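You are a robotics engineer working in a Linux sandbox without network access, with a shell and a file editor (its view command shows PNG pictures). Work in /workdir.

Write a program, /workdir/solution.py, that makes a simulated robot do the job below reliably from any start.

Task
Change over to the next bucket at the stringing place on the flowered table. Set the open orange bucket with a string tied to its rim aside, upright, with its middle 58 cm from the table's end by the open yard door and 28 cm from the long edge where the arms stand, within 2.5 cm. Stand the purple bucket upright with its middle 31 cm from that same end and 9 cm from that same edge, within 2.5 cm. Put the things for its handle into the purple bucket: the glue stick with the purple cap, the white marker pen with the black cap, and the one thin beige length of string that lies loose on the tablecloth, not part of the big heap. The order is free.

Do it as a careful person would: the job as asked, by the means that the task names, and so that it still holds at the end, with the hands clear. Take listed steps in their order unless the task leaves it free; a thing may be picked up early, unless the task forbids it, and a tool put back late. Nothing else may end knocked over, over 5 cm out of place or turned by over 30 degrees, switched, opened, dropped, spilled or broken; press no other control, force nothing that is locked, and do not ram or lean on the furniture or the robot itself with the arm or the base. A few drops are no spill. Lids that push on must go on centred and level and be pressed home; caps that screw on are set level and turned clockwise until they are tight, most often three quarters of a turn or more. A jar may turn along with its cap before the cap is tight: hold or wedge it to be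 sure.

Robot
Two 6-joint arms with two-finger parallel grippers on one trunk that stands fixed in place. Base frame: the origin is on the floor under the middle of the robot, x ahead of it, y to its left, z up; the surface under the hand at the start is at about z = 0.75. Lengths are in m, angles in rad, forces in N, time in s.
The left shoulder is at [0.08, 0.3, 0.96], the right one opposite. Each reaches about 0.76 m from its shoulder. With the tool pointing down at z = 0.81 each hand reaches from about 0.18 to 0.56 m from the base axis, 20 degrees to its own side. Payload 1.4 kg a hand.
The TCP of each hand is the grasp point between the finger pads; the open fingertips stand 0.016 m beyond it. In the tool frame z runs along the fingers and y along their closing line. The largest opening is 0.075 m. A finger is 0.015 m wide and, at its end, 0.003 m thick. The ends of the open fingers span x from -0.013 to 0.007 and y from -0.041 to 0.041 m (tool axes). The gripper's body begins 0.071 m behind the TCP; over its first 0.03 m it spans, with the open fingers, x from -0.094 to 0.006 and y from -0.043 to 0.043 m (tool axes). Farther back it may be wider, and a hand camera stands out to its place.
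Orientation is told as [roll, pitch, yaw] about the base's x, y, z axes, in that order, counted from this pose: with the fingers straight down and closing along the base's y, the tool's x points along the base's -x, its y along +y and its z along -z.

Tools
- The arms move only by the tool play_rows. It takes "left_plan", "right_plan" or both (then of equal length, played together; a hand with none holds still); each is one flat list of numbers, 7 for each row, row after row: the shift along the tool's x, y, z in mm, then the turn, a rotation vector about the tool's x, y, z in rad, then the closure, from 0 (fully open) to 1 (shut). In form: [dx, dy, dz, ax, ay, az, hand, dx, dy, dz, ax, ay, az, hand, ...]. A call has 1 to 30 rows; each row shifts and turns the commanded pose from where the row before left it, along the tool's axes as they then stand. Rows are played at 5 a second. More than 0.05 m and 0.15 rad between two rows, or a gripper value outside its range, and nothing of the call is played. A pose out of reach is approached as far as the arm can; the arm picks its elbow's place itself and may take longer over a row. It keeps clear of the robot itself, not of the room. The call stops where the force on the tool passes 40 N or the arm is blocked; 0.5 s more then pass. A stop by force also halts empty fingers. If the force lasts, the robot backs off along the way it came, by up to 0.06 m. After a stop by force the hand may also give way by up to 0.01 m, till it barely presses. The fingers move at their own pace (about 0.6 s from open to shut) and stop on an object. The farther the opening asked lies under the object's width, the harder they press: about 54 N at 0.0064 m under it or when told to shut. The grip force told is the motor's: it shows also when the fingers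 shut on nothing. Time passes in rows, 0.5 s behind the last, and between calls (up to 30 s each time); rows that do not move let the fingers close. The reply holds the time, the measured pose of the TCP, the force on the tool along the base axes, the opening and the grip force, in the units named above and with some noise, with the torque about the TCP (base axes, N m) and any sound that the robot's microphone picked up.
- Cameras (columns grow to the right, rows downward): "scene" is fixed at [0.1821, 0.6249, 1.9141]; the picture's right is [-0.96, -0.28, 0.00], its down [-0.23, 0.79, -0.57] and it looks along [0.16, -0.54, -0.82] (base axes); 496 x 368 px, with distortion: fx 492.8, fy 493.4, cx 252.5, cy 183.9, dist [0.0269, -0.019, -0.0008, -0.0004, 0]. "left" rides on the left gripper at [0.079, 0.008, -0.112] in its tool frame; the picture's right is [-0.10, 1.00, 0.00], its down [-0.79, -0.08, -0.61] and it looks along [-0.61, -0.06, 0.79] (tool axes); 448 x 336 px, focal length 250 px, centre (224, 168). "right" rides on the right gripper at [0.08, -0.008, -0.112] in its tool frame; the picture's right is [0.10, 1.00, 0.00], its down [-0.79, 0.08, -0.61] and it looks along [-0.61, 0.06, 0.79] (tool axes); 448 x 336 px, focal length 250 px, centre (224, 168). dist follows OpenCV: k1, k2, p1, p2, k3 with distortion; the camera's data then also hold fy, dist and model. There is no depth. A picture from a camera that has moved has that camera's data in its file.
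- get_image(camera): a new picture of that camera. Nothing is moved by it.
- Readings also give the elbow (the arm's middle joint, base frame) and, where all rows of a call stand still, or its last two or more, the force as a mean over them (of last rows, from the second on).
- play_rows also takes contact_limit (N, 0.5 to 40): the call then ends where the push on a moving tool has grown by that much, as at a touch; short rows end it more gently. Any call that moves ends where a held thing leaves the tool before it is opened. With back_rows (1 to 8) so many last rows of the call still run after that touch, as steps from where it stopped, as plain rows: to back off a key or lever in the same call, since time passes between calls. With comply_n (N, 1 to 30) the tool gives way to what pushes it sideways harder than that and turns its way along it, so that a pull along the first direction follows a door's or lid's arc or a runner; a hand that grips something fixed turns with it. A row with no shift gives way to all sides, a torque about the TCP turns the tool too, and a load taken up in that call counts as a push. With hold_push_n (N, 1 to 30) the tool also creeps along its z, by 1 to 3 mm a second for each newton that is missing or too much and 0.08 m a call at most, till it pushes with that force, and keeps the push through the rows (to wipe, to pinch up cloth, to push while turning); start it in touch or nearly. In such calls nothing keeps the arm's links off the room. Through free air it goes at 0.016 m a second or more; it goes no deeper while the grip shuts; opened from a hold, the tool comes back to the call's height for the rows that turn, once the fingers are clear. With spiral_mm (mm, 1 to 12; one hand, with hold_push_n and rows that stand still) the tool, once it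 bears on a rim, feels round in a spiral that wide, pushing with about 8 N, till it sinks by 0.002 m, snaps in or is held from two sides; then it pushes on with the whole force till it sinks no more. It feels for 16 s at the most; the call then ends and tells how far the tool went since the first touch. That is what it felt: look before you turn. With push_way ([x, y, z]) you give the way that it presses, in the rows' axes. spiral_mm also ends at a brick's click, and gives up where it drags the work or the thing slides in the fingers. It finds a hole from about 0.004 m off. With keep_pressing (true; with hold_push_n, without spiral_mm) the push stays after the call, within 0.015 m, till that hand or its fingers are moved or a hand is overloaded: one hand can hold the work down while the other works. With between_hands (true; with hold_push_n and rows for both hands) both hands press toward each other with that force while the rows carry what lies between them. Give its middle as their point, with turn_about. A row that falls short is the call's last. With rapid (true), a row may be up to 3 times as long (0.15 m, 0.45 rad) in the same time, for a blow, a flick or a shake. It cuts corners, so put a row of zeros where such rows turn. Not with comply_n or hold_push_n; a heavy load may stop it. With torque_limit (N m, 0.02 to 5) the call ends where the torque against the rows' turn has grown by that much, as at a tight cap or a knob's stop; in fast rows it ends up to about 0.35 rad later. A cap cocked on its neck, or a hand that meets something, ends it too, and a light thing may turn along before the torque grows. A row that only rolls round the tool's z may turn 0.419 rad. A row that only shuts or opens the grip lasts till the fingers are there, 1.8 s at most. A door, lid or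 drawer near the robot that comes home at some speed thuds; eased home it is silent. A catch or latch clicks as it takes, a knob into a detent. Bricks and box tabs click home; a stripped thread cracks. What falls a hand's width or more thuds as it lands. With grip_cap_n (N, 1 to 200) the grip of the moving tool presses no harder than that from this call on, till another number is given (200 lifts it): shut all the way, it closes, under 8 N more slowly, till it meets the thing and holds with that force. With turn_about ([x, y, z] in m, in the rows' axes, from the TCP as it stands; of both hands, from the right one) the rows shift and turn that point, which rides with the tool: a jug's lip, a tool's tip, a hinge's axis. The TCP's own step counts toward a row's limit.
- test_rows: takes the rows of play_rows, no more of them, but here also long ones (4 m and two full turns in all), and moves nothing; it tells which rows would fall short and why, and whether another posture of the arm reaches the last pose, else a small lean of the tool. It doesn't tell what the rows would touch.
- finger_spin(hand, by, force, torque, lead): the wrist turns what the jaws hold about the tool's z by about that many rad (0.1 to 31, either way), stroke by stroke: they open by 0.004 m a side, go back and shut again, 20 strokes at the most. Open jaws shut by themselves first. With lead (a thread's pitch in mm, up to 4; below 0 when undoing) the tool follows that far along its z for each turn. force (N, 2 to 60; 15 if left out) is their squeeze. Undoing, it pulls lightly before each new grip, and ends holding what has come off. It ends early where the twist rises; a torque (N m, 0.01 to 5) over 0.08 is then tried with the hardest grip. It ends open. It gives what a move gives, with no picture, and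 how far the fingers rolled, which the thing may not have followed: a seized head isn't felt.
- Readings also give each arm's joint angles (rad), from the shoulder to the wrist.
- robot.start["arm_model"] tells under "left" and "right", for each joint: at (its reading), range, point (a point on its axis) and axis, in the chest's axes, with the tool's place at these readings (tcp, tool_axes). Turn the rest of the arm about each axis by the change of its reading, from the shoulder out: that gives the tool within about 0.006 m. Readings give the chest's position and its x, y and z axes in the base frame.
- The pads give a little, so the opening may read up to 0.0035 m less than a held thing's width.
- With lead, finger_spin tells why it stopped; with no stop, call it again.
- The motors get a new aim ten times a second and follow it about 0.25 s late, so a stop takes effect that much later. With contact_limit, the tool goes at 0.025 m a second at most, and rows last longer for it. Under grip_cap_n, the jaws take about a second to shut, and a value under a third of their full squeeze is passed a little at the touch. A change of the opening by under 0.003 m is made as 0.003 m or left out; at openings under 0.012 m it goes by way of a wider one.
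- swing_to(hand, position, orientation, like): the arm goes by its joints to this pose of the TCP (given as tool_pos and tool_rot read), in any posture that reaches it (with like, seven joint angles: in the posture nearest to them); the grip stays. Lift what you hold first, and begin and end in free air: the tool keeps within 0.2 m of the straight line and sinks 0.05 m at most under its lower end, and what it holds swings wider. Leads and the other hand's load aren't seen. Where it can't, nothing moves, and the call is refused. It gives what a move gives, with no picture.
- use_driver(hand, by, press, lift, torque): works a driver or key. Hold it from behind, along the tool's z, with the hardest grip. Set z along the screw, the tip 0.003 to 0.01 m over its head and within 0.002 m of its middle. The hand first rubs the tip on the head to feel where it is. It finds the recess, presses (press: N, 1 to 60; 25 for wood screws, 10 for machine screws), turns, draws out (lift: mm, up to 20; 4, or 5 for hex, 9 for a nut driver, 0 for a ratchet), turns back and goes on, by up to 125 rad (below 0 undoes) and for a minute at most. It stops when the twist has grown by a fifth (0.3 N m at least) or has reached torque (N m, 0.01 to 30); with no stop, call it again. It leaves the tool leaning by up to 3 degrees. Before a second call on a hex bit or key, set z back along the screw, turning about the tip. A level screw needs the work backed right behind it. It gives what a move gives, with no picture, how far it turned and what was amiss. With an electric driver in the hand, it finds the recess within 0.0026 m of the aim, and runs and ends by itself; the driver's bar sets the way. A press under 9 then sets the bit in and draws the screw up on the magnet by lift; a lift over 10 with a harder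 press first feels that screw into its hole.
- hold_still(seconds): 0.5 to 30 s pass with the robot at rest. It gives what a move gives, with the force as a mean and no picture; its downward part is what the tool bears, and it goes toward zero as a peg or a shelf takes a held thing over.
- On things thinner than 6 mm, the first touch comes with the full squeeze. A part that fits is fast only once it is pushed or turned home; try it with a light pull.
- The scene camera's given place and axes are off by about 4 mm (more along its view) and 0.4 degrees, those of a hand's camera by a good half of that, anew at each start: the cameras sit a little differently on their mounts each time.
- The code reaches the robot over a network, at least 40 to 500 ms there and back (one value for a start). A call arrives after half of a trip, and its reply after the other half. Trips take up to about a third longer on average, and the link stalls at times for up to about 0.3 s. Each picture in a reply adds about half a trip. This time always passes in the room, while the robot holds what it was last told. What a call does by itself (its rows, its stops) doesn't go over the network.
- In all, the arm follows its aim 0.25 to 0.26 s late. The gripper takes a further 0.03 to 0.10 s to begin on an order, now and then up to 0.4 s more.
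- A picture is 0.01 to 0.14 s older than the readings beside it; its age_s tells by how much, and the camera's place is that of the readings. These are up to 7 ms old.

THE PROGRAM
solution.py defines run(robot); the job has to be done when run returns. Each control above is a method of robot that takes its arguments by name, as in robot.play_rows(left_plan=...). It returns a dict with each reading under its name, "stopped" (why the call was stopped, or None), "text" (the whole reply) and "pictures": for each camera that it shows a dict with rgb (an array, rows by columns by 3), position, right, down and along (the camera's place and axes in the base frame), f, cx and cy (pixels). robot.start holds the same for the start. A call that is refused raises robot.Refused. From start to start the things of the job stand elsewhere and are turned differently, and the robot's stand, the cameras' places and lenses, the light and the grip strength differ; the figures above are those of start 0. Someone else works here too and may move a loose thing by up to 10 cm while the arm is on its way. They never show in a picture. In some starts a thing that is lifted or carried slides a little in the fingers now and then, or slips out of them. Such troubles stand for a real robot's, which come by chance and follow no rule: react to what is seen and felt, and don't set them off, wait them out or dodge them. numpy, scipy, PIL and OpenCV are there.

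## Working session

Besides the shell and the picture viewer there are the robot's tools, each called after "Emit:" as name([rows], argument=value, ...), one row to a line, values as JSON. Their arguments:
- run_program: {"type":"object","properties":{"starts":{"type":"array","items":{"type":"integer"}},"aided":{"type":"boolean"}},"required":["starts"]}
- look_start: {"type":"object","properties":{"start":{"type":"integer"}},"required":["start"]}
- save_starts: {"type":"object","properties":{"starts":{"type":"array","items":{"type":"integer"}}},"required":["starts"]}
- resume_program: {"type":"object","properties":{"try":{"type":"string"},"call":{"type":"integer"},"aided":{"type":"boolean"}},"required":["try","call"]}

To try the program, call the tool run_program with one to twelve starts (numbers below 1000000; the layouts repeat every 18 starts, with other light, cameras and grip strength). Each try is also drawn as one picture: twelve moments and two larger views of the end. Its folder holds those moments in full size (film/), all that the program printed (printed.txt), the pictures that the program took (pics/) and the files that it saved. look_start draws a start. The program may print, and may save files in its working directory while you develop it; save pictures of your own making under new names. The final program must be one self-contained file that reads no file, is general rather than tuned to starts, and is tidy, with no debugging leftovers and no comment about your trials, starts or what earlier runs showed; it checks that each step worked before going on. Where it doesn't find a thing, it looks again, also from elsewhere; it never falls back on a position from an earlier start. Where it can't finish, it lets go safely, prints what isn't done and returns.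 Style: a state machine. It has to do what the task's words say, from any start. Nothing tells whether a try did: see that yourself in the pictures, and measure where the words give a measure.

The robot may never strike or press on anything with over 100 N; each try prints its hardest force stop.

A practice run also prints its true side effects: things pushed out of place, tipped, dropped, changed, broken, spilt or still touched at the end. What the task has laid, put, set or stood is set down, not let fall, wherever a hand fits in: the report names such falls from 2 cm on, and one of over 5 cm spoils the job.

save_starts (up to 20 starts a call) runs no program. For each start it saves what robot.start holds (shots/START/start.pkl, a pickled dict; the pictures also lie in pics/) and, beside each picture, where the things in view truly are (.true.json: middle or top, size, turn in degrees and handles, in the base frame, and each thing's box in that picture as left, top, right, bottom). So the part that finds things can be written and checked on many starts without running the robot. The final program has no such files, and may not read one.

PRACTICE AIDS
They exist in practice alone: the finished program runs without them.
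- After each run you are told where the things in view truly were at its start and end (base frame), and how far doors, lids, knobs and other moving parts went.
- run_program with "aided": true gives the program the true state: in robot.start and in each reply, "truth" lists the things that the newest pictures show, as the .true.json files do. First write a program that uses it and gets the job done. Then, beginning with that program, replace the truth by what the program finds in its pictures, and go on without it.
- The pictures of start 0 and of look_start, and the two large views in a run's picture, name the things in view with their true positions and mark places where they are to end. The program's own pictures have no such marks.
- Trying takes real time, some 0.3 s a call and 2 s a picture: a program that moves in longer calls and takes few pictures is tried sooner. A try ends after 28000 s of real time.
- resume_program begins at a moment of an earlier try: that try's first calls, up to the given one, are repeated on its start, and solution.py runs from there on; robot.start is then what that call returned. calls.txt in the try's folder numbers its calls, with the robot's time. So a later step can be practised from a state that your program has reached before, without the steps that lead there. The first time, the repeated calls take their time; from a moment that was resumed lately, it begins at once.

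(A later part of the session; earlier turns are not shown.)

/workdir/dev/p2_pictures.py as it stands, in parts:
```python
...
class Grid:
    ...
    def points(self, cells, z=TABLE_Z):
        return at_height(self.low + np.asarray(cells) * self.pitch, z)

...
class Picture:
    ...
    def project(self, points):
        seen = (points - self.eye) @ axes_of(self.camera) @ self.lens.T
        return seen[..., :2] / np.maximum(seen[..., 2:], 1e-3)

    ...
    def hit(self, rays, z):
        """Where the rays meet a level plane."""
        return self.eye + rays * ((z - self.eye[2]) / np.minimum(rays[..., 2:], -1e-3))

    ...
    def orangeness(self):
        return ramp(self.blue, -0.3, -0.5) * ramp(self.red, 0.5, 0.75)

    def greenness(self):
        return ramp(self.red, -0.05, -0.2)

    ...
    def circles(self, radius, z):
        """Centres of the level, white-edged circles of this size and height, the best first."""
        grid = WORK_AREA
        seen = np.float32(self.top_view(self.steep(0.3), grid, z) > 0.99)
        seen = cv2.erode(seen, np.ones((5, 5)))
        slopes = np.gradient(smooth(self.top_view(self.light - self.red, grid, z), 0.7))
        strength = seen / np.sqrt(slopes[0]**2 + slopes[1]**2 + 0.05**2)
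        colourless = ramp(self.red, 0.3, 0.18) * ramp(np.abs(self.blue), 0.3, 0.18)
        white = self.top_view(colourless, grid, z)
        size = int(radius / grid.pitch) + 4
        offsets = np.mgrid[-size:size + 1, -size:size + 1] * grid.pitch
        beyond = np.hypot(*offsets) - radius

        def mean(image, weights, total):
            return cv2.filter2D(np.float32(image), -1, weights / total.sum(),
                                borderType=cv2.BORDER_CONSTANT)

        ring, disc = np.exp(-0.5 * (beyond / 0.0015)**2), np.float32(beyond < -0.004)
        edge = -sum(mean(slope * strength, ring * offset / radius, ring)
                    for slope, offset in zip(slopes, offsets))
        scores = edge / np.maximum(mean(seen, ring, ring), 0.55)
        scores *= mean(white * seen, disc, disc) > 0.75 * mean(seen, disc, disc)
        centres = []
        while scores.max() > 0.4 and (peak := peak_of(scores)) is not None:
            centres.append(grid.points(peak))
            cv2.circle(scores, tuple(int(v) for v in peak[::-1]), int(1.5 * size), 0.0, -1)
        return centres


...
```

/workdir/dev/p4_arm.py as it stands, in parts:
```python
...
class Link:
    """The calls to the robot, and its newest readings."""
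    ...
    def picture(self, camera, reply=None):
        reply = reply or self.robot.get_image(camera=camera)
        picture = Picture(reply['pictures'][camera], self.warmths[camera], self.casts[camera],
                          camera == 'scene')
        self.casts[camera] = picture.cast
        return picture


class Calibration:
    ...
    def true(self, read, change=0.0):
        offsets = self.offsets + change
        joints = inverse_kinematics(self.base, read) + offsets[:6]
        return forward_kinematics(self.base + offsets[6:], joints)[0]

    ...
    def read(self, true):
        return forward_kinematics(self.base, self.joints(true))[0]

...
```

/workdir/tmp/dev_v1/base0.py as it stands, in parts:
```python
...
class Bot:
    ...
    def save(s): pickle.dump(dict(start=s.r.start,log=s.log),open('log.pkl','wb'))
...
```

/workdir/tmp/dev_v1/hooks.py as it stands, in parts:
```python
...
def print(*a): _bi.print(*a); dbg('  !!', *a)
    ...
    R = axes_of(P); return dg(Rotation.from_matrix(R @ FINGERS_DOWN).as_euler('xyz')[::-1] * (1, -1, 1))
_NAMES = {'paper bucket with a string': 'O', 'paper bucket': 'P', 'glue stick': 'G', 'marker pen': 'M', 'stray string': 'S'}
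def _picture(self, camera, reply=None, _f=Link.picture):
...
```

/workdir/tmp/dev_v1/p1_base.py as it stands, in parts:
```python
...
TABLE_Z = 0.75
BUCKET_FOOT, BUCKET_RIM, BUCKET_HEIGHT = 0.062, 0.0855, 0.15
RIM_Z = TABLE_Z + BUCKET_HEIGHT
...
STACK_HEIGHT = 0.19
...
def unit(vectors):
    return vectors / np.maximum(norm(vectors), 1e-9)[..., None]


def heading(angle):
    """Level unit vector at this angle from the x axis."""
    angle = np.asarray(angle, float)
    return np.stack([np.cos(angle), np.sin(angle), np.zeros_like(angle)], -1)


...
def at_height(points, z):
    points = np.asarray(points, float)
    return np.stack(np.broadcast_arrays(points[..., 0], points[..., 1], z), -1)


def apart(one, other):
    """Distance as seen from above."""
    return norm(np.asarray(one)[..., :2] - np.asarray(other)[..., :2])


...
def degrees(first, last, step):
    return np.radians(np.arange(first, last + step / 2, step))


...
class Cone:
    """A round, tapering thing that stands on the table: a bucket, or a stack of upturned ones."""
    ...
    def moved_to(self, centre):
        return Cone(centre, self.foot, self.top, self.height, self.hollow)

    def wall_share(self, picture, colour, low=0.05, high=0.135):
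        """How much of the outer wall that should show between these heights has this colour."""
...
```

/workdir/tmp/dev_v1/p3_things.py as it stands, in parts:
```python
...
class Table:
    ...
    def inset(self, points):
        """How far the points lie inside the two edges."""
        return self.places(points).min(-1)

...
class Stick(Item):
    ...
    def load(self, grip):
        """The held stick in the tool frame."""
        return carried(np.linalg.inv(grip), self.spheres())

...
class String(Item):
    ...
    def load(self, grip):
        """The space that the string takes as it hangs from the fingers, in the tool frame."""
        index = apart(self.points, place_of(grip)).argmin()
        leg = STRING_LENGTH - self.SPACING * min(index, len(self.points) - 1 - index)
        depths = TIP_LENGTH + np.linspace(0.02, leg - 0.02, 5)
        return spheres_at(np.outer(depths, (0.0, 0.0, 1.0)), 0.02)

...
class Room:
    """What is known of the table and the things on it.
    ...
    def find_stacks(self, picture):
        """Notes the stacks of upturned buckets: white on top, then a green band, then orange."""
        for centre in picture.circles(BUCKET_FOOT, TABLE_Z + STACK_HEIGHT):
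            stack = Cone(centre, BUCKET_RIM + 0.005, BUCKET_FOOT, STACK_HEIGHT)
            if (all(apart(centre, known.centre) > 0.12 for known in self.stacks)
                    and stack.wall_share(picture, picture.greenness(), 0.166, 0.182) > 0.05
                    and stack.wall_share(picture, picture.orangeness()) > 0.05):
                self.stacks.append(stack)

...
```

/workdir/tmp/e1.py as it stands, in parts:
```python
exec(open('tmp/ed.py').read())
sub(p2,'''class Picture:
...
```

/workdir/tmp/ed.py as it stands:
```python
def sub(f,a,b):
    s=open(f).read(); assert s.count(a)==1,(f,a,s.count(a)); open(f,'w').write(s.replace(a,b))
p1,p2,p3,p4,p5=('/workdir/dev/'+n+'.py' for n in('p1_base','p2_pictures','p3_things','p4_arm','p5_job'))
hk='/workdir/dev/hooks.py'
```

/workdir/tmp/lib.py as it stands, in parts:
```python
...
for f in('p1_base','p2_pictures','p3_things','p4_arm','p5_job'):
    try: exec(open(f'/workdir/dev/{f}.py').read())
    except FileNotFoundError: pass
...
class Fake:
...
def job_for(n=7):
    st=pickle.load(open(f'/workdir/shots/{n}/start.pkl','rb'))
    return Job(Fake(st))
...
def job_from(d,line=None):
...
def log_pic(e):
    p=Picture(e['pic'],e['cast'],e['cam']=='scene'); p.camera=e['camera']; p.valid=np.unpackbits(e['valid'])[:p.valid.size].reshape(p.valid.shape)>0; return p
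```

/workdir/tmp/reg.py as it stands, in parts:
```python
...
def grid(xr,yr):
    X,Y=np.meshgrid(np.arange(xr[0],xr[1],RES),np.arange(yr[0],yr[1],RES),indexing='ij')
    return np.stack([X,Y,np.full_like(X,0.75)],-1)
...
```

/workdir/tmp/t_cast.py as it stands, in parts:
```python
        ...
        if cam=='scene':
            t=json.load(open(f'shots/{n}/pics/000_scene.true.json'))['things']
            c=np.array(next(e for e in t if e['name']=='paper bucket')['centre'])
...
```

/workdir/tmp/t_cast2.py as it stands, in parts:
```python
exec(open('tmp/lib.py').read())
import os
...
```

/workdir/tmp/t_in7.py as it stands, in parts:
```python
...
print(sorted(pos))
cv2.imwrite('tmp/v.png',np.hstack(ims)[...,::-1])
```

```bash
cd /workdir; sed -i "s/p=Picture(e\['pic'\],e\['cast'\],e\['cam'\]=='scene')/p=Picture(e['pic'],e.get('warmth',0.0),e['cast'],e['cam']=='scene')/" tmp/lib.py; grep -n "cast" dev/hooks.py | cut -c1-260; python - <<'E'
import json
for e in json.load(open('/workdir/shots/400/pics/000_scene.true.json'))['things']:
    if 'string' not in e['name'] or 'bucket' in e['name']: print(e['name'],e.get('centre'),e.get('size'))
E
cat > tmp/t_circ.py <<'E'
exec(open('tmp/lib.py').read().replace("exec(open(f'/workdir/dev/{f}.py').read())","exec(open(f'/workdir/dev/{f}.py').read().replace('centres.append(grid.points(peak))','centres.append(grid.points(peak)); SC.append(scores.max())'))"))
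import os
SC=[]
ns=sorted(int(n) for n in os.listdir('shots') if n.isdigit())
part=int(sys.argv[1]); out=[]
for n in ns[part::2]:
    st=pickle.load(open(f'shots/{n}/start.pkl','rb')); p=Link(Fake(st)).picture('scene',st)
    t=json.load(open(f'shots/{n}/pics/000_scene.true.json'))['things']
    O,P=[np.array(next(e for e in t if e['name']==k)['centre']) for k in('paper bucket with a string','paper bucket')]
    r=Room(); SC.clear(); S=[]
    for c,s in zip(p.circles(BUCKET_FOOT,TABLE_Z+STACK_HEIGHT),list(SC) or iter(lambda:0,1)):
        k=Cone(c,BUCKET_RIM+0.005,BUCKET_FOOT,STACK_HEIGHT)
        S.append((c-P,k.wall_share(p,p.greenness(),0.166,0.182),k.wall_share(p,p.orangeness())))
    S=[(*a,s) for a,s in zip(S,SC)]
    r.find_stacks(p); SC.clear(); cs=p.circles(BUCKET_RIM,RIM_Z); B=[]
    for c,s in zip(cs,list(SC)):
        who='O' if apart(c,O)<0.03 else 'P' if apart(c,P)<0.03 else '?'
        sh=[b.moved_to(c).wall_share(p,b.colour(p)) for b in r.buckets]
        sight=unit(at_height(c,RIM_Z)-p.eye)
        stack=any(apart(p.hit(sight,TABLE_Z+k.height),k.centre)<0.04 for k in r.stacks)
        B.append((who,c-P,s,sh,stack,sight[2]))
    out.append((n,S,B,[k.centre-P for k in r.stacks]))
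pickle.dump(out,open(f'tmp/circ{part}.pkl','wb'))
E
python tmp/t_circ.py 0 & python tmp/t_circ.py 1; wait
cat > tmp/t_circ2.py <<'E'
import pickle,numpy as np
D=pickle.load(open('tmp/circ0.pkl','rb'))+pickle.load(open('tmp/circ1.pkl','rb'))
pc=lambda a:np.percentile(a,[0,1,5,50,95,99,100],axis=0).round(2).T
for who in 'OP':
    A=np.array([(b[2],*b[3]) for d in D for b in d[2] if b[0]==who]); print(who,len(A),'of',len(D)); print(pc(A))
F=[(d[0],b) for d in D for b in d[2] if b[0]=='?' and not b[4]]
print('false',len(F)); print(pc(np.array([(b[2],*b[3]) for n,b in F])))
for n,b in F:
    if max(b[3])>0.05 or b[2]>0.6: print(n,(b[1][:2]*1000).round(),round(b[2],2),np.round(b[3],2),round(b[5],2))
A=[]
for n,S,B,K in D:
    s=[x for x in S if np.hypot(*(x[0][:2]-(0.01,0.185)))<0.05]
    if s: A.append(s[0][1:])
    if not any(np.hypot(*(k[:2]-(0.01,0.185)))<0.05 for k in K): print('no stack',n,[np.round(x[1:],2) for x in s])
    for k in K:
        if np.hypot(*(k[:2]-(0.01,0.185)))>0.05 and k[0]<0.1: print('odd stack',n,k.round(3))
print(pc(np.array(A)))
print('other foot circles near buckets'); print(pc(np.array([x[1:] for n,S,B,K in D for x in S if abs(x[0][1])<0.12 and -0.25<x[0][0]<0.1] or [[0,0,0]])))
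E
python tmp/t_circ2.py
```

```text
78:        p = e.pop('obj'); e['camera'] = p.camera; e['valid'] = np.packbits(p.valid); e['cast'] = p.cast
paper bucket with a string [0.415, 0.01, 0.826] [0.171, 0.173, 0.151]
work table None [1.22, 0.56]
paper bucket [0.59, 0.05, 0.825] [0.171, 0.171, 0.149]
glue stick [0.379, -0.171, 0.798] [0.025, 0.024, 0.097]
marker pen [0.37, -0.13, 0.759] [0.135, 0.02, 0.018]
O 189 of 189
[[0.48 0.54 0.72 0.88 0.94 0.96 0.97]
 [0.1  0.12 0.15 0.32 0.68 0.78 0.82]
 [0.   0.   0.   0.   0.   0.   0.  ]]
P 188 of 189
[[0.76 0.78 0.85 0.93 0.96 0.97 0.97]
 [0.   0.   0.   0.   0.01 0.01 0.02]
 [0.   0.   0.19 0.81 0.91 0.95 0.95]]
false 391
[[0.4  0.4  0.41 0.45 0.6  0.62 0.65]
 [0.   0.   0.   0.   0.   0.02 0.25]
 [0.   0.   0.   0.   0.   0.   0.  ]]
4 [213. 132.] 0.61 [0. 0.] -0.94
8 [203. 137.] 0.6 [0. 0.] -0.95
102 [240. 180.] 0.63 [0. 0.] -0.83
104 [272. 159.] 0.63 [0. 0.] -0.77
118 [223. 144.] 0.6 [0. 0.] -0.93
400 [230. 132.] 0.61 [0. 0.] -0.91
522 [216. 318.] 0.53 [0.1 0. ] -0.77
546 [220. 148.] 0.61 [0. 0.] -0.91
558 [252. 145.] 0.62 [0. 0.] -0.81
560 [258. 152.] 0.61 [0. 0.] -0.84
582 [266. 151.] 0.65 [0. 0.] -0.76
584 [222. 136.] 0.61 [0. 0.] -0.92
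606 [240. 184.] 0.61 [0. 0.] -0.82
3 [216. 158.] 0.62 [0. 0.] -0.89
103 [-419. -532.] 0.61 [0. 0.] -0.64
201 [208. 136.] 0.61 [0. 0.] -0.94
203 [276. 154.] 0.61 [0. 0.] -0.76
207 [245. 183.] 0.61 [0. 0.] -0.85
505 [205. 152.] 0.62 [0. 0.] -0.94
507 [231. 146.] 0.62 [0. 0.] -0.88
533 [225. 150.] 0.61 [0. 0.] -0.9
547 [  1. 185.] 0.42 [0.25 0.  ] -0.75
561 [256. 158.] 0.6 [0. 0.] -0.84
613 [264. 142.] 0.61 [0. 0.] -0.82
617 [219. 137.] 0.6 [0. 0.] -0.92
no stack 0 [array([0.17, 0.02, 0.64])]
no stack 504 []
odd stack 504 [-0.043  0.191 -0.075]
no stack 506 [array([0.  , 0.01, 0.47])]
no stack 520 [array([0.01, 0.24, 0.87])]
no stack 522 [array([0.08, 0.02, 0.59])]
no stack 540 [array([0.01, 0.14, 0.86])]
no stack 558 []
odd stack 558 [-0.042  0.183 -0.075]
no stack 564 []
odd stack 564 [-0.041  0.183 -0.075]
no stack 572 []
odd stack 572 [-0.043  0.189 -0.075]
no stack 582 []
odd stack 582 [-0.045  0.191 -0.075]
no stack 610 [array([0.01, 0.12, 0.87])]
no stack 616 []
odd stack 616 [-0.041  0.187 -0.075]
no stack 9 [array([0.  , 0.13, 0.84])]
no stack 109 []
odd stack 109 [-0.039  0.197 -0.075]
no stack 205 []
no stack 209 [array([0.  , 0.09, 0.52])]
no stack 511 []
no stack 515 [array([0.  , 0.  , 0.52])]
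no stack 541 []
odd stack 541 [-0.04   0.175 -0.075]
no stack 547 [array([0.01, 0.2 , 0.56])]
no stack 551 []
no stack 557 []
odd stack 557 [-0.041  0.187 -0.075]
no stack 559 []
odd stack 559 [-0.043  0.179 -0.075]
no stack 565 []
no stack 575 []
odd stack 575 [-0.041  0.184 -0.075]
no stack 585 []
odd stack 585 [-0.04   0.192 -0.075]
no stack 601 [array([0.03, 0.26, 0.88])]
[[0.   0.   0.04 0.36 0.62 0.69 0.76]
 [0.   0.02 0.12 0.49 0.67 0.7  0.72]
 [0.47 0.52 0.63 0.76 0.87 0.89 0.89]]
other foot circles near buckets
[[0.   0.   0.   0.   0.   0.   0.  ]
 [0.   0.   0.01 0.09 0.24 0.34 0.37]
 [0.4  0.4  0.4  0.43 0.47 0.53 0.54]]
```

```bash
cd /workdir; grep -n "STACK_HEIGHT\|BUCKET_FOOT *[=,]" dev/p1_base.py | head; cat > tmp/t_v.py <<'E'
exec(open('tmp/lib.py').read())
from PIL import Image
W=Image.new('RGB',(1488,736))
for i,n in enumerate(map(int,sys.argv[1:])):
    st=pickle.load(open(f'shots/{n}/start.pkl','rb')); p=Link(Fake(st)).picture('scene',st); r=Room(); r.find_stacks(p)
    im=np.ascontiguousarray(st['pictures']['scene']['rgb']).copy()
    for k in r.stacks:
        for rad,z in((BUCKET_FOOT,TABLE_Z+STACK_HEIGHT),(BUCKET_RIM,TABLE_Z)):
            for q in p.project(at_height(k.centre+rad*heading(degrees(0,350,10)),z)): cv2.circle(im,(int(q[0]),int(q[1])),1,(0,255,255),-1)
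    cv2.putText(im,str(n),(5,20),0,0.7,(255,255,0),2)
    W.paste(Image.fromarray(im),((i%3)*496,(i//3)*368))
W.save('tmp/v.png')
E
python tmp/t_v.py 504 558 109 520 565 547
```

```text
28:BUCKET_FOOT, BUCKET_RIM, BUCKET_HEIGHT = 0.062, 0.0855, 0.15
31:STACK_HEIGHT = 0.19
```

View /workdir/tmp/v.png

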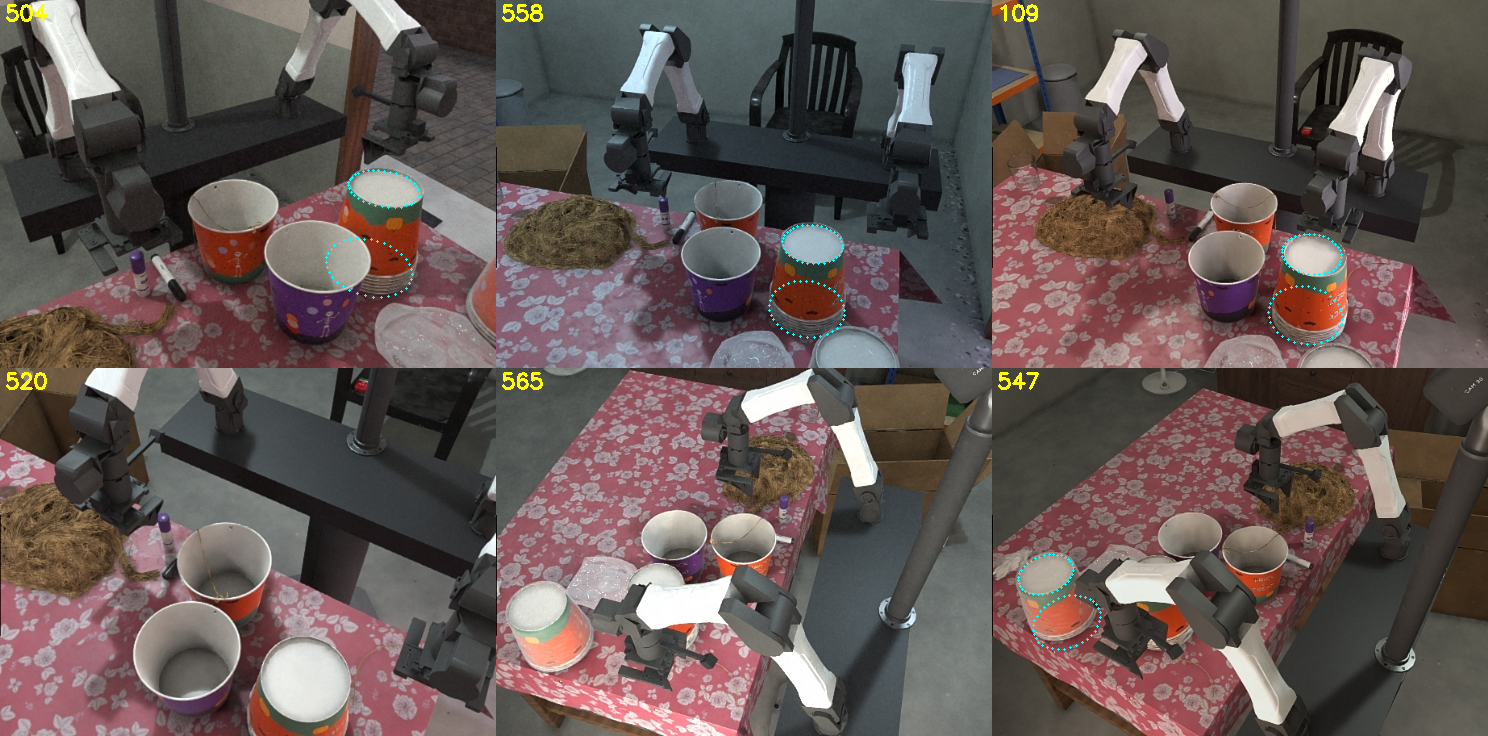

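```bash
cd /workdir; cat > tmp/e2.py <<'E'
exec(open('tmp/ed.py').read())
sub(p2,'''"""Centres of the level, white-edged circles of this size and height, the best first."""''','''"""Centre and clarity of each level white circle of this size and height, the best first."""''')
sub(p2,'''        centres = []
        while''','''        circles = []
        while''')
sub(p2,'''centres.append(grid.points(peak))''','''circles.append((grid.points(peak), scores.max()))''')
sub(p2,'''        return centres
''','''        return circles
''')
sub(p3,'''        for centre in picture.circles(BUCKET_FOOT''','''        for centre, _ in picture.circles(BUCKET_FOOT''')
E
python tmp/e2.py; sed -n 55,100p dev/hooks.py | cut -c1-220; python - <<'E'
import pickle
L=pickle.load(open('/workdir/runs/023_start79/log.pkl','rb')); print(L.keys()); print(len(L['log']), L['log'][3].keys())
E
```

```text
            if _n in ('SURVEY', 'SET_BUCKET_DOWN', 'FIND_ITEM', 'REACH_ITEM', 'INSPECT', 'RECOVER', 'REACH_BUCKET'): dbg('   ', _summary(self), 'cpu', round(_tm.process_time() - t, 1))
            if _n in ('REACH_BUCKET', 'REACH_ITEM', 'CARRY_ITEM') and self.plan.arm:
                P = self.plan.poses.reshape(-1, 4, 4)
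                dbg('   plan', round(self.plan.cost, 2), self.plan.arm.side, *[(mm(place_of(p)), att_of(p)) for p in (P[(0, -1), :] if len(P) > 1 else P)])
            if _n.startswith(('GRIP', 'CARRY')): dbg('   gap', self.arm.gap)
    setattr(Job, _s.name.lower(), _wrap)
def _aplay(self, aims, _f=Arm.play):
    r = _f(self, aims); d = difference(self.aim, self.read_pose)
    extra = [l for l in self.link.readings['text'].split('\n') if l.strip() and l.split(':')[0] not in self.link.readings and not l.startswith(('truth', 'left', 'right', 'chest'))]
    extra = [l for l in extra if not __import__('re').fullmatch(r'(played|Played|done|ok).{0,25}', l)]
    if norm(d[:3]) > 0.016 or norm(d[3:]) > 0.08 or extra: dbg('   play', _J.get('calls'), self.side, 'off', mm(d[:3]), dg(norm(d[3:])), 'aim', mm(place_of(self.aim)), att_of(self.aim), '|'.join(extra)[:300])
    return r
Arm.play = _aplay
def _cu(self, _f=Arm.catch_up):
    d = difference(self.aim, self.read_pose); _J.setdefault('cu', []).append((round(1000 * norm(d[:3])), dg(norm(d[3:])))); r = _f(self)
    if r: dbg('   CATCHUP', mm(d[:3]), dg(norm(d[3:])))
    return r
Arm.catch_up = _cu
def run(robot):
    job = Job(robot)
    try: job.run()
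    except Exception: dbg(_tb.format_exc()); _bi.print(_tb.format_exc()[-600:])
    for e in _log:
        p = e.pop('obj'); e['camera'] = p.camera; e['valid'] = np.packbits(p.valid); e['cast'] = p.cast
    r = job.room; dbg('cu', max(_J.get('cu')))
    _pk.dump(dict(start=robot.start, log=_log, corner=r.table.corner, yaw=r.table.yaw, stacks=[s.centre for s in r.stacks], heap=r.heap.balls), open('log.pkl', 'wb'))
def _press(self, force, _f=Arm.press):
    a = self.push; _f(self, force); dbg('   press', a, '->', self.push, 'friction', self.friction, mm(place_of(self.pose)))
Arm.press = _press
dict_keys(['start', 'log', 'corner', 'yaw', 'stacks', 'heap'])
30 dict_keys(['cam', 'pic', 'state', 'truth', 'tag', 'camera', 'valid', 'cast'])
```

```bash
cd /workdir; sed -i "s/e\['cast'\] = p.cast/e['cast'] = p.cast; e['warmth'] = job.link.warmths[e['cam']]/" dev/hooks.py; grep -n "circles\|name_bucket" dev/hooks.py dev/exp*.py | cut -c1-200; cat > tmp/t_cl.py <<'E'
exec(open('tmp/lib.py').read())
rows=[]
for d in sorted(glob.glob('runs/023_*'))[int(sys.argv[1])::2]:
    j,r,L=job_from(d)
    for e in L['log']:
        T={t['name']:np.array(t['centre']) for t in (e['truth'] or []) if 'bucket' in t['name']}
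        p=log_pic(e)
        for c,s in p.circles(BUCKET_RIM,RIM_Z):
            who=[k for k,v in T.items() if apart(v,c)<0.03]
            sight=unit(at_height(c,RIM_Z)-p.eye)
            if r.table.inset(c)<0.02 or any(apart(p.hit(sight,TABLE_Z+k.height),k.centre)<0.04 for k in r.stacks): continue
            rows.append((d,e['cam'],e['tag'],who[0] if who else '?',s,sight[2],[b.moved_to(c).wall_share(p,b.colour(p)) for b in r.buckets],c))
pickle.dump(rows,open(f'tmp/cl{sys.argv[1]}.pkl','wb'))
E
python tmp/t_cl.py 0 & python tmp/t_cl.py 1; wait; python - <<'E'
import pickle,numpy as np
R=pickle.load(open('/workdir/tmp/cl0.pkl','rb'))+pickle.load(open('/workdir/tmp/cl1.pkl','rb'))
for sc in(True,False):
  for who in('paper bucket with a string','paper bucket','?'):
    A=np.array([(r[4],r[5],*r[6]) for r in R if r[3]==who and (r[1]=='scene')==sc]); print('scene' if sc else 'hand',who,len(A))
    if len(A): print(np.percentile(A,[0,5,25,50,75,95,100],axis=0).round(2).T)
for r in R:
    if r[3]=='?' and (r[1]!='scene' or r[4]>0.65): print(r[0],r[1],r[2],round(r[4],2),round(r[5],2),np.round(r[6],2),r[7].round(3))
E
```

```text
scene paper bucket with a string 82
[[ 0.61  0.83  0.88  0.9   0.92  0.95  0.96]
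 [-0.84 -0.82 -0.76 -0.69 -0.6  -0.57 -0.55]
 [ 0.18  0.25  0.44  0.72  0.77  0.85  0.88]
 [ 0.    0.    0.    0.    0.    0.    0.  ]]
scene paper bucket 55
[[ 0.82  0.83  0.91  0.92  0.94  0.95  0.96]
 [-0.9  -0.86 -0.79 -0.72 -0.63 -0.56 -0.56]
 [ 0.    0.    0.    0.    0.    0.    0.01]
 [ 0.31  0.33  0.42  0.64  0.8   0.9   0.92]]
scene ? 62
[[ 0.41  0.49  0.53  0.58  0.88  0.93  0.95]
 [-0.94 -0.94 -0.86 -0.8  -0.72 -0.57 -0.56]
 [ 0.    0.    0.    0.    0.    0.    0.01]
 [ 0.    0.    0.    0.    0.55  0.84  0.9 ]]
hand paper bucket with a string 72
[[ 0.4   0.44  0.63  0.74  0.82  0.89  0.93]
 [-1.   -0.99 -0.75 -0.72 -0.56 -0.39 -0.27]
 [ 0.    0.    0.04  0.29  0.63  0.74  0.78]
 [ 0.    0.    0.    0.    0.    0.    0.  ]]
hand paper bucket 14
[[ 0.45  0.46  0.57  0.64  0.7   0.75  0.79]
 [-0.75 -0.74 -0.49 -0.44 -0.43 -0.42 -0.42]
 [ 0.    0.    0.    0.    0.    0.    0.  ]
 [ 0.07  0.08  0.1   0.14  0.2   0.41  0.45]]
hand ? 121
[[ 0.4   0.43  0.56  0.71  0.81  0.89  0.92]
 [-1.   -0.99 -0.97 -0.8  -0.65 -0.38 -0.29]
 [ 0.    0.    0.    0.    0.    0.02  0.23]
 [ 0.    0.    0.    0.    0.39  0.93  0.99]]
runs/023_start26 right SURVEY 0.67 -0.73 [0.   0.47] [ 0.538 -0.046  0.75 ]
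runs/023_start26 scene REACH_BUCKET 0.86 -0.73 [0.   0.84] [ 0.542 -0.047  0.75 ]
runs/023_start26 right REACH_BUCKET 0.6 -0.72 [0.   0.99] [ 0.538 -0.045  0.75 ]
runs/023_start26 right SET_BUCKET_DOWN 0.71 -0.72 [0.   0.99] [0.339 0.029 0.75 ]
runs/023_start26 scene FIND_ITEM 0.95 -0.66 [0.   0.56] [0.344 0.029 0.75 ]
runs/023_start26 left CARRY_ITEM 0.83 -0.91 [0. 0.] [0.338 0.03  0.75 ]
runs/023_start26 left CHECK_ITEM 0.79 -0.99 [0. 0.] [0.34  0.027 0.75 ]
runs/023_start26 scene CARRY_ITEM 0.9 -0.66 [0.   0.56] [0.343 0.029 0.75 ]
runs/023_start26 right CHECK_ITEM 0.81 -0.99 [0. 0.] [0.343 0.031 0.75 ]
runs/023_start26 right CARRY_ITEM 0.46 -0.32 [0.23 0.  ] [0.793 0.278 0.75 ]
runs/023_start26 scene CARRY_ITEM 0.88 -0.66 [0.   0.51] [0.346 0.032 0.75 ]
runs/023_start26 right CHECK_ITEM 0.83 -0.99 [0. 0.] [0.343 0.031 0.75 ]
runs/023_start59 left SURVEY 0.6 -0.6 [0.   0.56] [0.54  0.002 0.75 ]
runs/023_start59 scene REACH_BUCKET 0.81 -0.66 [0.01 0.65] [ 0.539 -0.     0.75 ]
runs/023_start59 right REACH_BUCKET 0.53 -0.62 [0.   0.55] [ 0.535 -0.002  0.75 ]
runs/023_start59 right SET_BUCKET_DOWN 0.52 -0.99 [0. 0.] [0.344 0.082 0.75 ]
runs/023_start59 right SET_BUCKET_DOWN 0.42 -0.68 [0. 0.] [0.536 0.034 0.75 ]
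runs/023_start59 scene FIND_ITEM 0.84 -0.56 [0.   0.41] [0.347 0.087 0.75 ]
runs/023_start59 left CARRY_ITEM 0.85 -0.97 [0. 0.] [0.345 0.088 0.75 ]
runs/023_start59 left CARRY_ITEM 0.43 -0.7 [0. 0.] [0.572 0.126 0.75 ]
runs/023_start59 left CHECK_ITEM 0.75 -0.9 [0. 0.] [0.347 0.091 0.75 ]
runs/023_start59 left CHECK_ITEM 0.41 -0.62 [0. 0.] [0.546 0.031 0.75 ]
runs/023_start59 right CARRY_ITEM 0.49 -0.56 [0. 0.] [0.54  0.028 0.75 ]
runs/023_start59 right CARRY_ITEM 0.4 -0.82 [0. 0.] [0.346 0.095 0.75 ]
runs/023_start59 right CHECK_ITEM 0.63 -0.99 [0. 0.] [0.344 0.089 0.75 ]
runs/023_start59 right CARRY_ITEM 0.76 -0.86 [0. 0.] [0.347 0.088 0.75 ]
runs/023_start59 right CARRY_ITEM 0.57 -0.29 [0.02 0.  ] [0.833 0.329 0.75 ]
runs/023_start59 right CHECK_ITEM 0.82 -0.99 [0. 0.] [0.338 0.091 0.75 ]
runs/023_start59 scene REACH_BUCKET 0.84 -0.56 [0.   0.39] [0.347 0.09  0.75 ]
runs/023_start59 left REACH_BUCKET 0.92 -1.0 [0. 0.] [0.344 0.088 0.75 ]
runs/023_start59 left REACH_BUCKET 0.89 -0.78 [0. 0.] [0.345 0.09  0.75 ]
runs/023_start59 left SET_BUCKET_DOWN 0.9 -0.77 [0.   0.05] [0.336 0.082 0.75 ]
runs/023_start74 left SURVEY 0.46 -0.66 [0. 0.] [0.362 0.376 0.75 ]
runs/023_start74 left SURVEY 0.74 -0.52 [0.   0.54] [0.584 0.005 0.75 ]
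runs/023_start74 scene REACH_BUCKET 0.86 -0.86 [0.  0.9] [0.586 0.004 0.75 ]
runs/023_start74 right REACH_BUCKET 0.76 -0.74 [0.   0.95] [0.584 0.006 0.75 ]
runs/023_start74 right SET_BUCKET_DOWN 0.81 -0.72 [0.   0.91] [0.382 0.085 0.75 ]
runs/023_start74 scene FIND_ITEM 0.9 -0.79 [0.   0.77] [0.382 0.081 0.75 ]
runs/023_start74 left CARRY_ITEM 0.73 -0.91 [0. 0.] [0.378 0.081 0.75 ]
runs/023_start74 left CARRY_ITEM 0.62 -0.39 [0.17 0.  ] [0.829 0.333 0.75 ]
runs/023_start74 left CHECK_ITEM 0.77 -0.99 [0. 0.] [0.379 0.08  0.75 ]
runs/023_start74 left CARRY_ITEM 0.63 -0.85 [0. 0.] [0.38  0.084 0.75 ]
runs/023_start74 left CHECK_ITEM 0.79 -0.99 [0. 0.] [0.38 0.08 0.75]
runs/023_start74 right CARRY_ITEM 0.76 -0.85 [0. 0.] [0.38  0.079 0.75 ]
runs/023_start74 right CARRY_ITEM 0.49 -0.29 [0. 0.] [0.852 0.329 0.75 ]
runs/023_start74 left CHECK_ITEM 0.79 -0.99 [0. 0.] [0.38 0.08 0.75]
runs/023_start76 left SURVEY 0.56 -0.58 [0.   0.49] [0.58  0.047 0.75 ]
runs/023_start76 scene REACH_BUCKET 0.82 -0.72 [0.  0.8] [0.588 0.046 0.75 ]
runs/023_start76 left REACH_BUCKET 0.88 -0.75 [0.  0.4] [0.583 0.046 0.75 ]
runs/023_start76 left SET_BUCKET_DOWN 0.85 -0.73 [0.   0.85] [0.383 0.128 0.75 ]
runs/023_start76 scene FIND_ITEM 0.91 -0.63 [0.   0.38] [0.389 0.127 0.75 ]
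runs/023_start76 left CARRY_ITEM 0.86 -0.98 [0. 0.] [0.385 0.127 0.75 ]
runs/023_start76 left CARRY_ITEM 0.45 -0.49 [0.12 0.  ] [0.817 0.374 0.75 ]
runs/023_start76 left CHECK_ITEM 0.84 -0.9 [0. 0.] [0.385 0.129 0.75 ]
runs/023_start76 left CARRY_ITEM 0.56 -0.91 [0. 0.] [0.385 0.129 0.75 ]
runs/023_start76 left CHECK_ITEM 0.79 -0.99 [0. 0.] [0.386 0.125 0.75 ]
runs/023_start76 right CARRY_ITEM 0.72 -0.77 [0. 0.] [0.385 0.122 0.75 ]
runs/023_start76 left CHECK_ITEM 0.83 -0.99 [0. 0.] [0.382 0.121 0.75 ]
runs/023_start78 left SURVEY 0.66 -0.55 [0.   0.52] [ 0.581 -0.005  0.75 ]
runs/023_start78 scene REACH_BUCKET 0.9 -0.67 [0.   0.69] [ 0.588 -0.006  0.75 ]
runs/023_start78 right REACH_BUCKET 0.76 -0.61 [0.   0.27] [ 0.586 -0.008  0.75 ]
runs/023_start78 right REACH_BUCKET 0.51 -0.38 [0.   0.11] [ 0.589 -0.01   0.75 ]
runs/023_start78 right SET_BUCKET_DOWN 0.44 -0.37 [0.   0.06] [0.378 0.081 0.75 ]
runs/023_start78 scene FIND_ITEM 0.93 -0.56 [0.  0.4] [0.38  0.081 0.75 ]
runs/023_start78 left CARRY_ITEM 0.69 -0.91 [0. 0.] [0.374 0.081 0.75 ]
runs/023_start78 left CARRY_ITEM 0.65 -0.4 [0.17 0.  ] [0.829 0.319 0.75 ]
runs/023_start78 left CHECK_ITEM 0.82 -0.99 [0. 0.] [0.375 0.079 0.75 ]
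runs/023_start78 left FIND_ITEM 0.9 -0.97 [0. 0.] [0.376 0.08  0.75 ]
runs/023_start78 left FIND_ITEM 0.55 -0.84 [0. 0.] [0.373 0.079 0.75 ]
runs/023_start78 right FIND_ITEM 0.84 -0.61 [0.  0.8] [0.376 0.08  0.75 ]
runs/023_start78 right FIND_ITEM 0.78 -0.6 [0.   0.94] [0.376 0.08  0.75 ]
runs/023_start78 left FIND_ITEM 0.62 -0.44 [0.02 0.69] [0.376 0.087 0.75 ]
runs/023_start78 scene CARRY_ITEM 0.89 -0.56 [0.  0.4] [0.38  0.081 0.75 ]
runs/023_start78 left CHECK_ITEM 0.85 -0.99 [0. 0.] [0.376 0.081 0.75 ]
runs/023_start78 right CARRY_ITEM 0.73 -0.84 [0. 0.] [0.376 0.079 0.75 ]
runs/023_start78 left CHECK_ITEM 0.87 -0.99 [0. 0.] [0.374 0.079 0.75 ]
runs/023_start56 left SURVEY 0.43 -0.65 [0. 0.] [0.378 0.369 0.75 ]
runs/023_start56 left SURVEY 0.58 -0.53 [0.   0.48] [0.592 0.007 0.75 ]
runs/023_start56 scene REACH_BUCKET 0.84 -0.85 [0.   0.79] [0.599 0.006 0.75 ]
runs/023_start56 right REACH_BUCKET 0.72 -0.74 [0.   0.93] [0.598 0.008 0.75 ]
runs/023_start56 right SET_BUCKET_DOWN 0.84 -0.72 [0.   0.79] [0.397 0.082 0.75 ]
runs/023_start56 scene FIND_ITEM 0.91 -0.78 [0.   0.65] [0.397 0.079 0.75 ]
runs/023_start56 left CARRY_ITEM 0.87 -0.95 [0. 0.] [0.396 0.08  0.75 ]
runs/023_start56 left CHECK_ITEM 0.7 -0.99 [0. 0.] [0.397 0.081 0.75 ]
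runs/023_start56 scene CARRY_ITEM 0.89 -0.78 [0.   0.62] [0.398 0.081 0.75 ]
runs/023_start56 left CHECK_ITEM 0.74 -0.99 [0. 0.] [0.397 0.08  0.75 ]
runs/023_start56 right CARRY_ITEM 0.79 -0.86 [0. 0.] [0.397 0.079 0.75 ]
runs/023_start56 right CARRY_ITEM 0.51 -0.29 [0. 0.] [0.881 0.326 0.75 ]
runs/023_start56 left CHECK_ITEM 0.72 -0.99 [0. 0.] [0.397 0.081 0.75 ]
runs/023_start73 left SURVEY 0.6 -0.7 [0.   0.39] [0.5   0.055 0.75 ]
runs/023_start73 scene REACH_BUCKET 0.85 -0.8 [0.   0.83] [0.498 0.052 0.75 ]
runs/023_start73 right REACH_BUCKET 0.73 -0.73 [0.   0.77] [0.498 0.052 0.75 ]
runs/023_start73 right SET_BUCKET_DOWN 0.77 -0.72 [0.   0.73] [0.298 0.131 0.75 ]
runs/023_start73 scene FIND_ITEM 0.94 -0.72 [0.   0.48] [0.299 0.129 0.75 ]
runs/023_start73 left CARRY_ITEM 0.91 -0.98 [0. 0.] [0.299 0.129 0.75 ]
runs/023_start73 left CHECK_ITEM 0.78 -1.0 [0. 0.] [0.299 0.13  0.75 ]
runs/023_start73 left CHECK_ITEM 0.83 -0.91 [0. 0.] [0.297 0.13  0.75 ]
runs/023_start73 scene CARRY_ITEM 0.92 -0.72 [0.   0.48] [0.3   0.131 0.75 ]
runs/023_start73 left CHECK_ITEM 0.87 -0.92 [0. 0.] [0.299 0.134 0.75 ]
runs/023_start73 right CARRY_ITEM 0.49 -0.82 [0. 0.] [0.295 0.144 0.75 ]
runs/023_start73 left CHECK_ITEM 0.81 -0.92 [0. 0.] [0.299 0.136 0.75 ]
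runs/023_start75 left SURVEY 0.72 -0.7 [0.   0.32] [0.488 0.046 0.75 ]
runs/023_start75 scene REACH_BUCKET 0.74 -0.65 [0.   0.84] [0.493 0.045 0.75 ]
runs/023_start75 right REACH_BUCKET 0.61 -0.77 [0. 0.] [0.492 0.044 0.75 ]
runs/023_start75 left SET_BUCKET_DOWN 0.89 -0.99 [0. 0.] [0.286 0.125 0.75 ]
runs/023_start75 scene FIND_ITEM 0.93 -0.58 [0.   0.33] [0.292 0.128 0.75 ]
runs/023_start75 left CARRY_ITEM 0.9 -0.98 [0. 0.] [0.29  0.129 0.75 ]
runs/023_start75 left CHECK_ITEM 0.79 -0.99 [0. 0.] [0.289 0.128 0.75 ]
runs/023_start75 left FIND_ITEM 0.85 -0.97 [0. 0.] [0.287 0.127 0.75 ]
runs/023_start75 left FIND_ITEM 0.49 -0.72 [0.   0.85] [0.286 0.126 0.75 ]
runs/023_start75 right FIND_ITEM 0.62 -0.54 [0.   0.91] [0.287 0.129 0.75 ]
runs/023_start75 right FIND_ITEM 0.43 -0.6 [0. 0.] [ 0.537 -0.005  0.75 ]
runs/023_start75 left FIND_ITEM 0.6 -0.44 [0.01 0.71] [0.289 0.135 0.75 ]
runs/023_start75 right CARRY_ITEM 0.63 -0.8 [0. 0.] [0.292 0.13  0.75 ]
runs/023_start75 left CHECK_ITEM 0.8 -0.91 [0. 0.] [0.292 0.128 0.75 ]
runs/023_start75 right CARRY_ITEM 0.69 -0.82 [0. 0.] [0.294 0.13  0.75 ]
runs/023_start75 right CARRY_ITEM 0.53 -0.56 [0. 0.] [0.502 0.078 0.75 ]
runs/023_start75 left CHECK_ITEM 0.79 -0.92 [0. 0.] [0.292 0.128 0.75 ]
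runs/023_start77 left SURVEY 0.43 -0.66 [0. 0.] [0.366 0.359 0.75 ]
runs/023_start77 left SURVEY 0.56 -0.58 [0.01 0.42] [ 0.543 -0.001  0.75 ]
runs/023_start77 scene REACH_BUCKET 0.87 -0.78 [0.   0.68] [ 0.547 -0.004  0.75 ]
runs/023_start77 right REACH_BUCKET 0.6 -0.75 [0.   0.62] [ 0.546 -0.006  0.75 ]
runs/023_start77 right SET_BUCKET_DOWN 0.53 -0.71 [0.   0.91] [0.352 0.076 0.75 ]
runs/023_start77 scene FIND_ITEM 0.93 -0.69 [0.   0.43] [0.355 0.077 0.75 ]
runs/023_start77 left CARRY_ITEM 0.84 -0.91 [0. 0.] [0.351 0.074 0.75 ]
runs/023_start77 left CARRY_ITEM 0.63 -0.41 [0.15 0.  ] [0.784 0.314 0.75 ]
runs/023_start77 left CHECK_ITEM 0.87 -0.99 [0. 0.] [0.352 0.074 0.75 ]
runs/023_start77 right CARRY_ITEM 0.56 -0.82 [0. 0.] [0.361 0.084 0.75 ]
runs/023_start77 right CHECK_ITEM 0.47 -0.99 [0. 0.] [0.36  0.079 0.75 ]
runs/023_start77 right CARRY_ITEM 0.56 -0.83 [0. 0.] [0.359 0.086 0.75 ]
runs/023_start77 right CHECK_ITEM 0.85 -0.99 [0. 0.] [0.356 0.081 0.75 ]
runs/023_start77 scene REACH_BUCKET 0.89 -0.7 [0.   0.38] [0.359 0.083 0.75 ]
runs/023_start77 right REACH_BUCKET 0.5 -0.74 [0.   0.58] [0.355 0.082 0.75 ]
runs/023_start77 right SET_BUCKET_DOWN 0.46 -0.71 [0.   0.87] [0.352 0.076 0.75 ]
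runs/023_start79 right SURVEY 0.49 -0.75 [0.   0.11] [ 0.537 -0.047  0.75 ]
runs/023_start79 scene REACH_BUCKET 0.7 -0.9 [0.  0.9] [ 0.538 -0.048  0.75 ]
runs/023_start79 right REACH_BUCKET 0.56 -0.72 [0.   0.96] [ 0.537 -0.046  0.75 ]
runs/023_start79 right SET_BUCKET_DOWN 0.63 -0.73 [0.   0.94] [0.336 0.031 0.75 ]
runs/023_start79 scene FIND_ITEM 0.93 -0.81 [0.   0.83] [0.336 0.031 0.75 ]
runs/023_start79 left CARRY_ITEM 0.7 -0.91 [0. 0.] [0.332 0.032 0.75 ]
runs/023_start79 left CHECK_ITEM 0.86 -0.9 [0. 0.] [0.334 0.031 0.75 ]
runs/023_start79 right CARRY_ITEM 0.72 -0.84 [0. 0.] [0.332 0.031 0.75 ]
runs/023_start79 right CHECK_ITEM 0.57 -0.99 [0. 0.] [0.336 0.033 0.75 ]
runs/023_start79 right CARRY_ITEM 0.68 -0.89 [0. 0.] [0.335 0.029 0.75 ]
runs/023_start79 right CARRY_ITEM 0.54 -0.32 [0.14 0.  ] [0.781 0.288 0.75 ]
runs/023_start79 right CARRY_ITEM 0.44 -0.54 [0. 0.] [0.288 0.252 0.75 ]
runs/023_start79 right CARRY_ITEM 0.43 -0.62 [0. 0.] [ 0.553 -0.019  0.75 ]
runs/023_start79 right CHECK_ITEM 0.73 -0.99 [0. 0.] [0.338 0.03  0.75 ]
```

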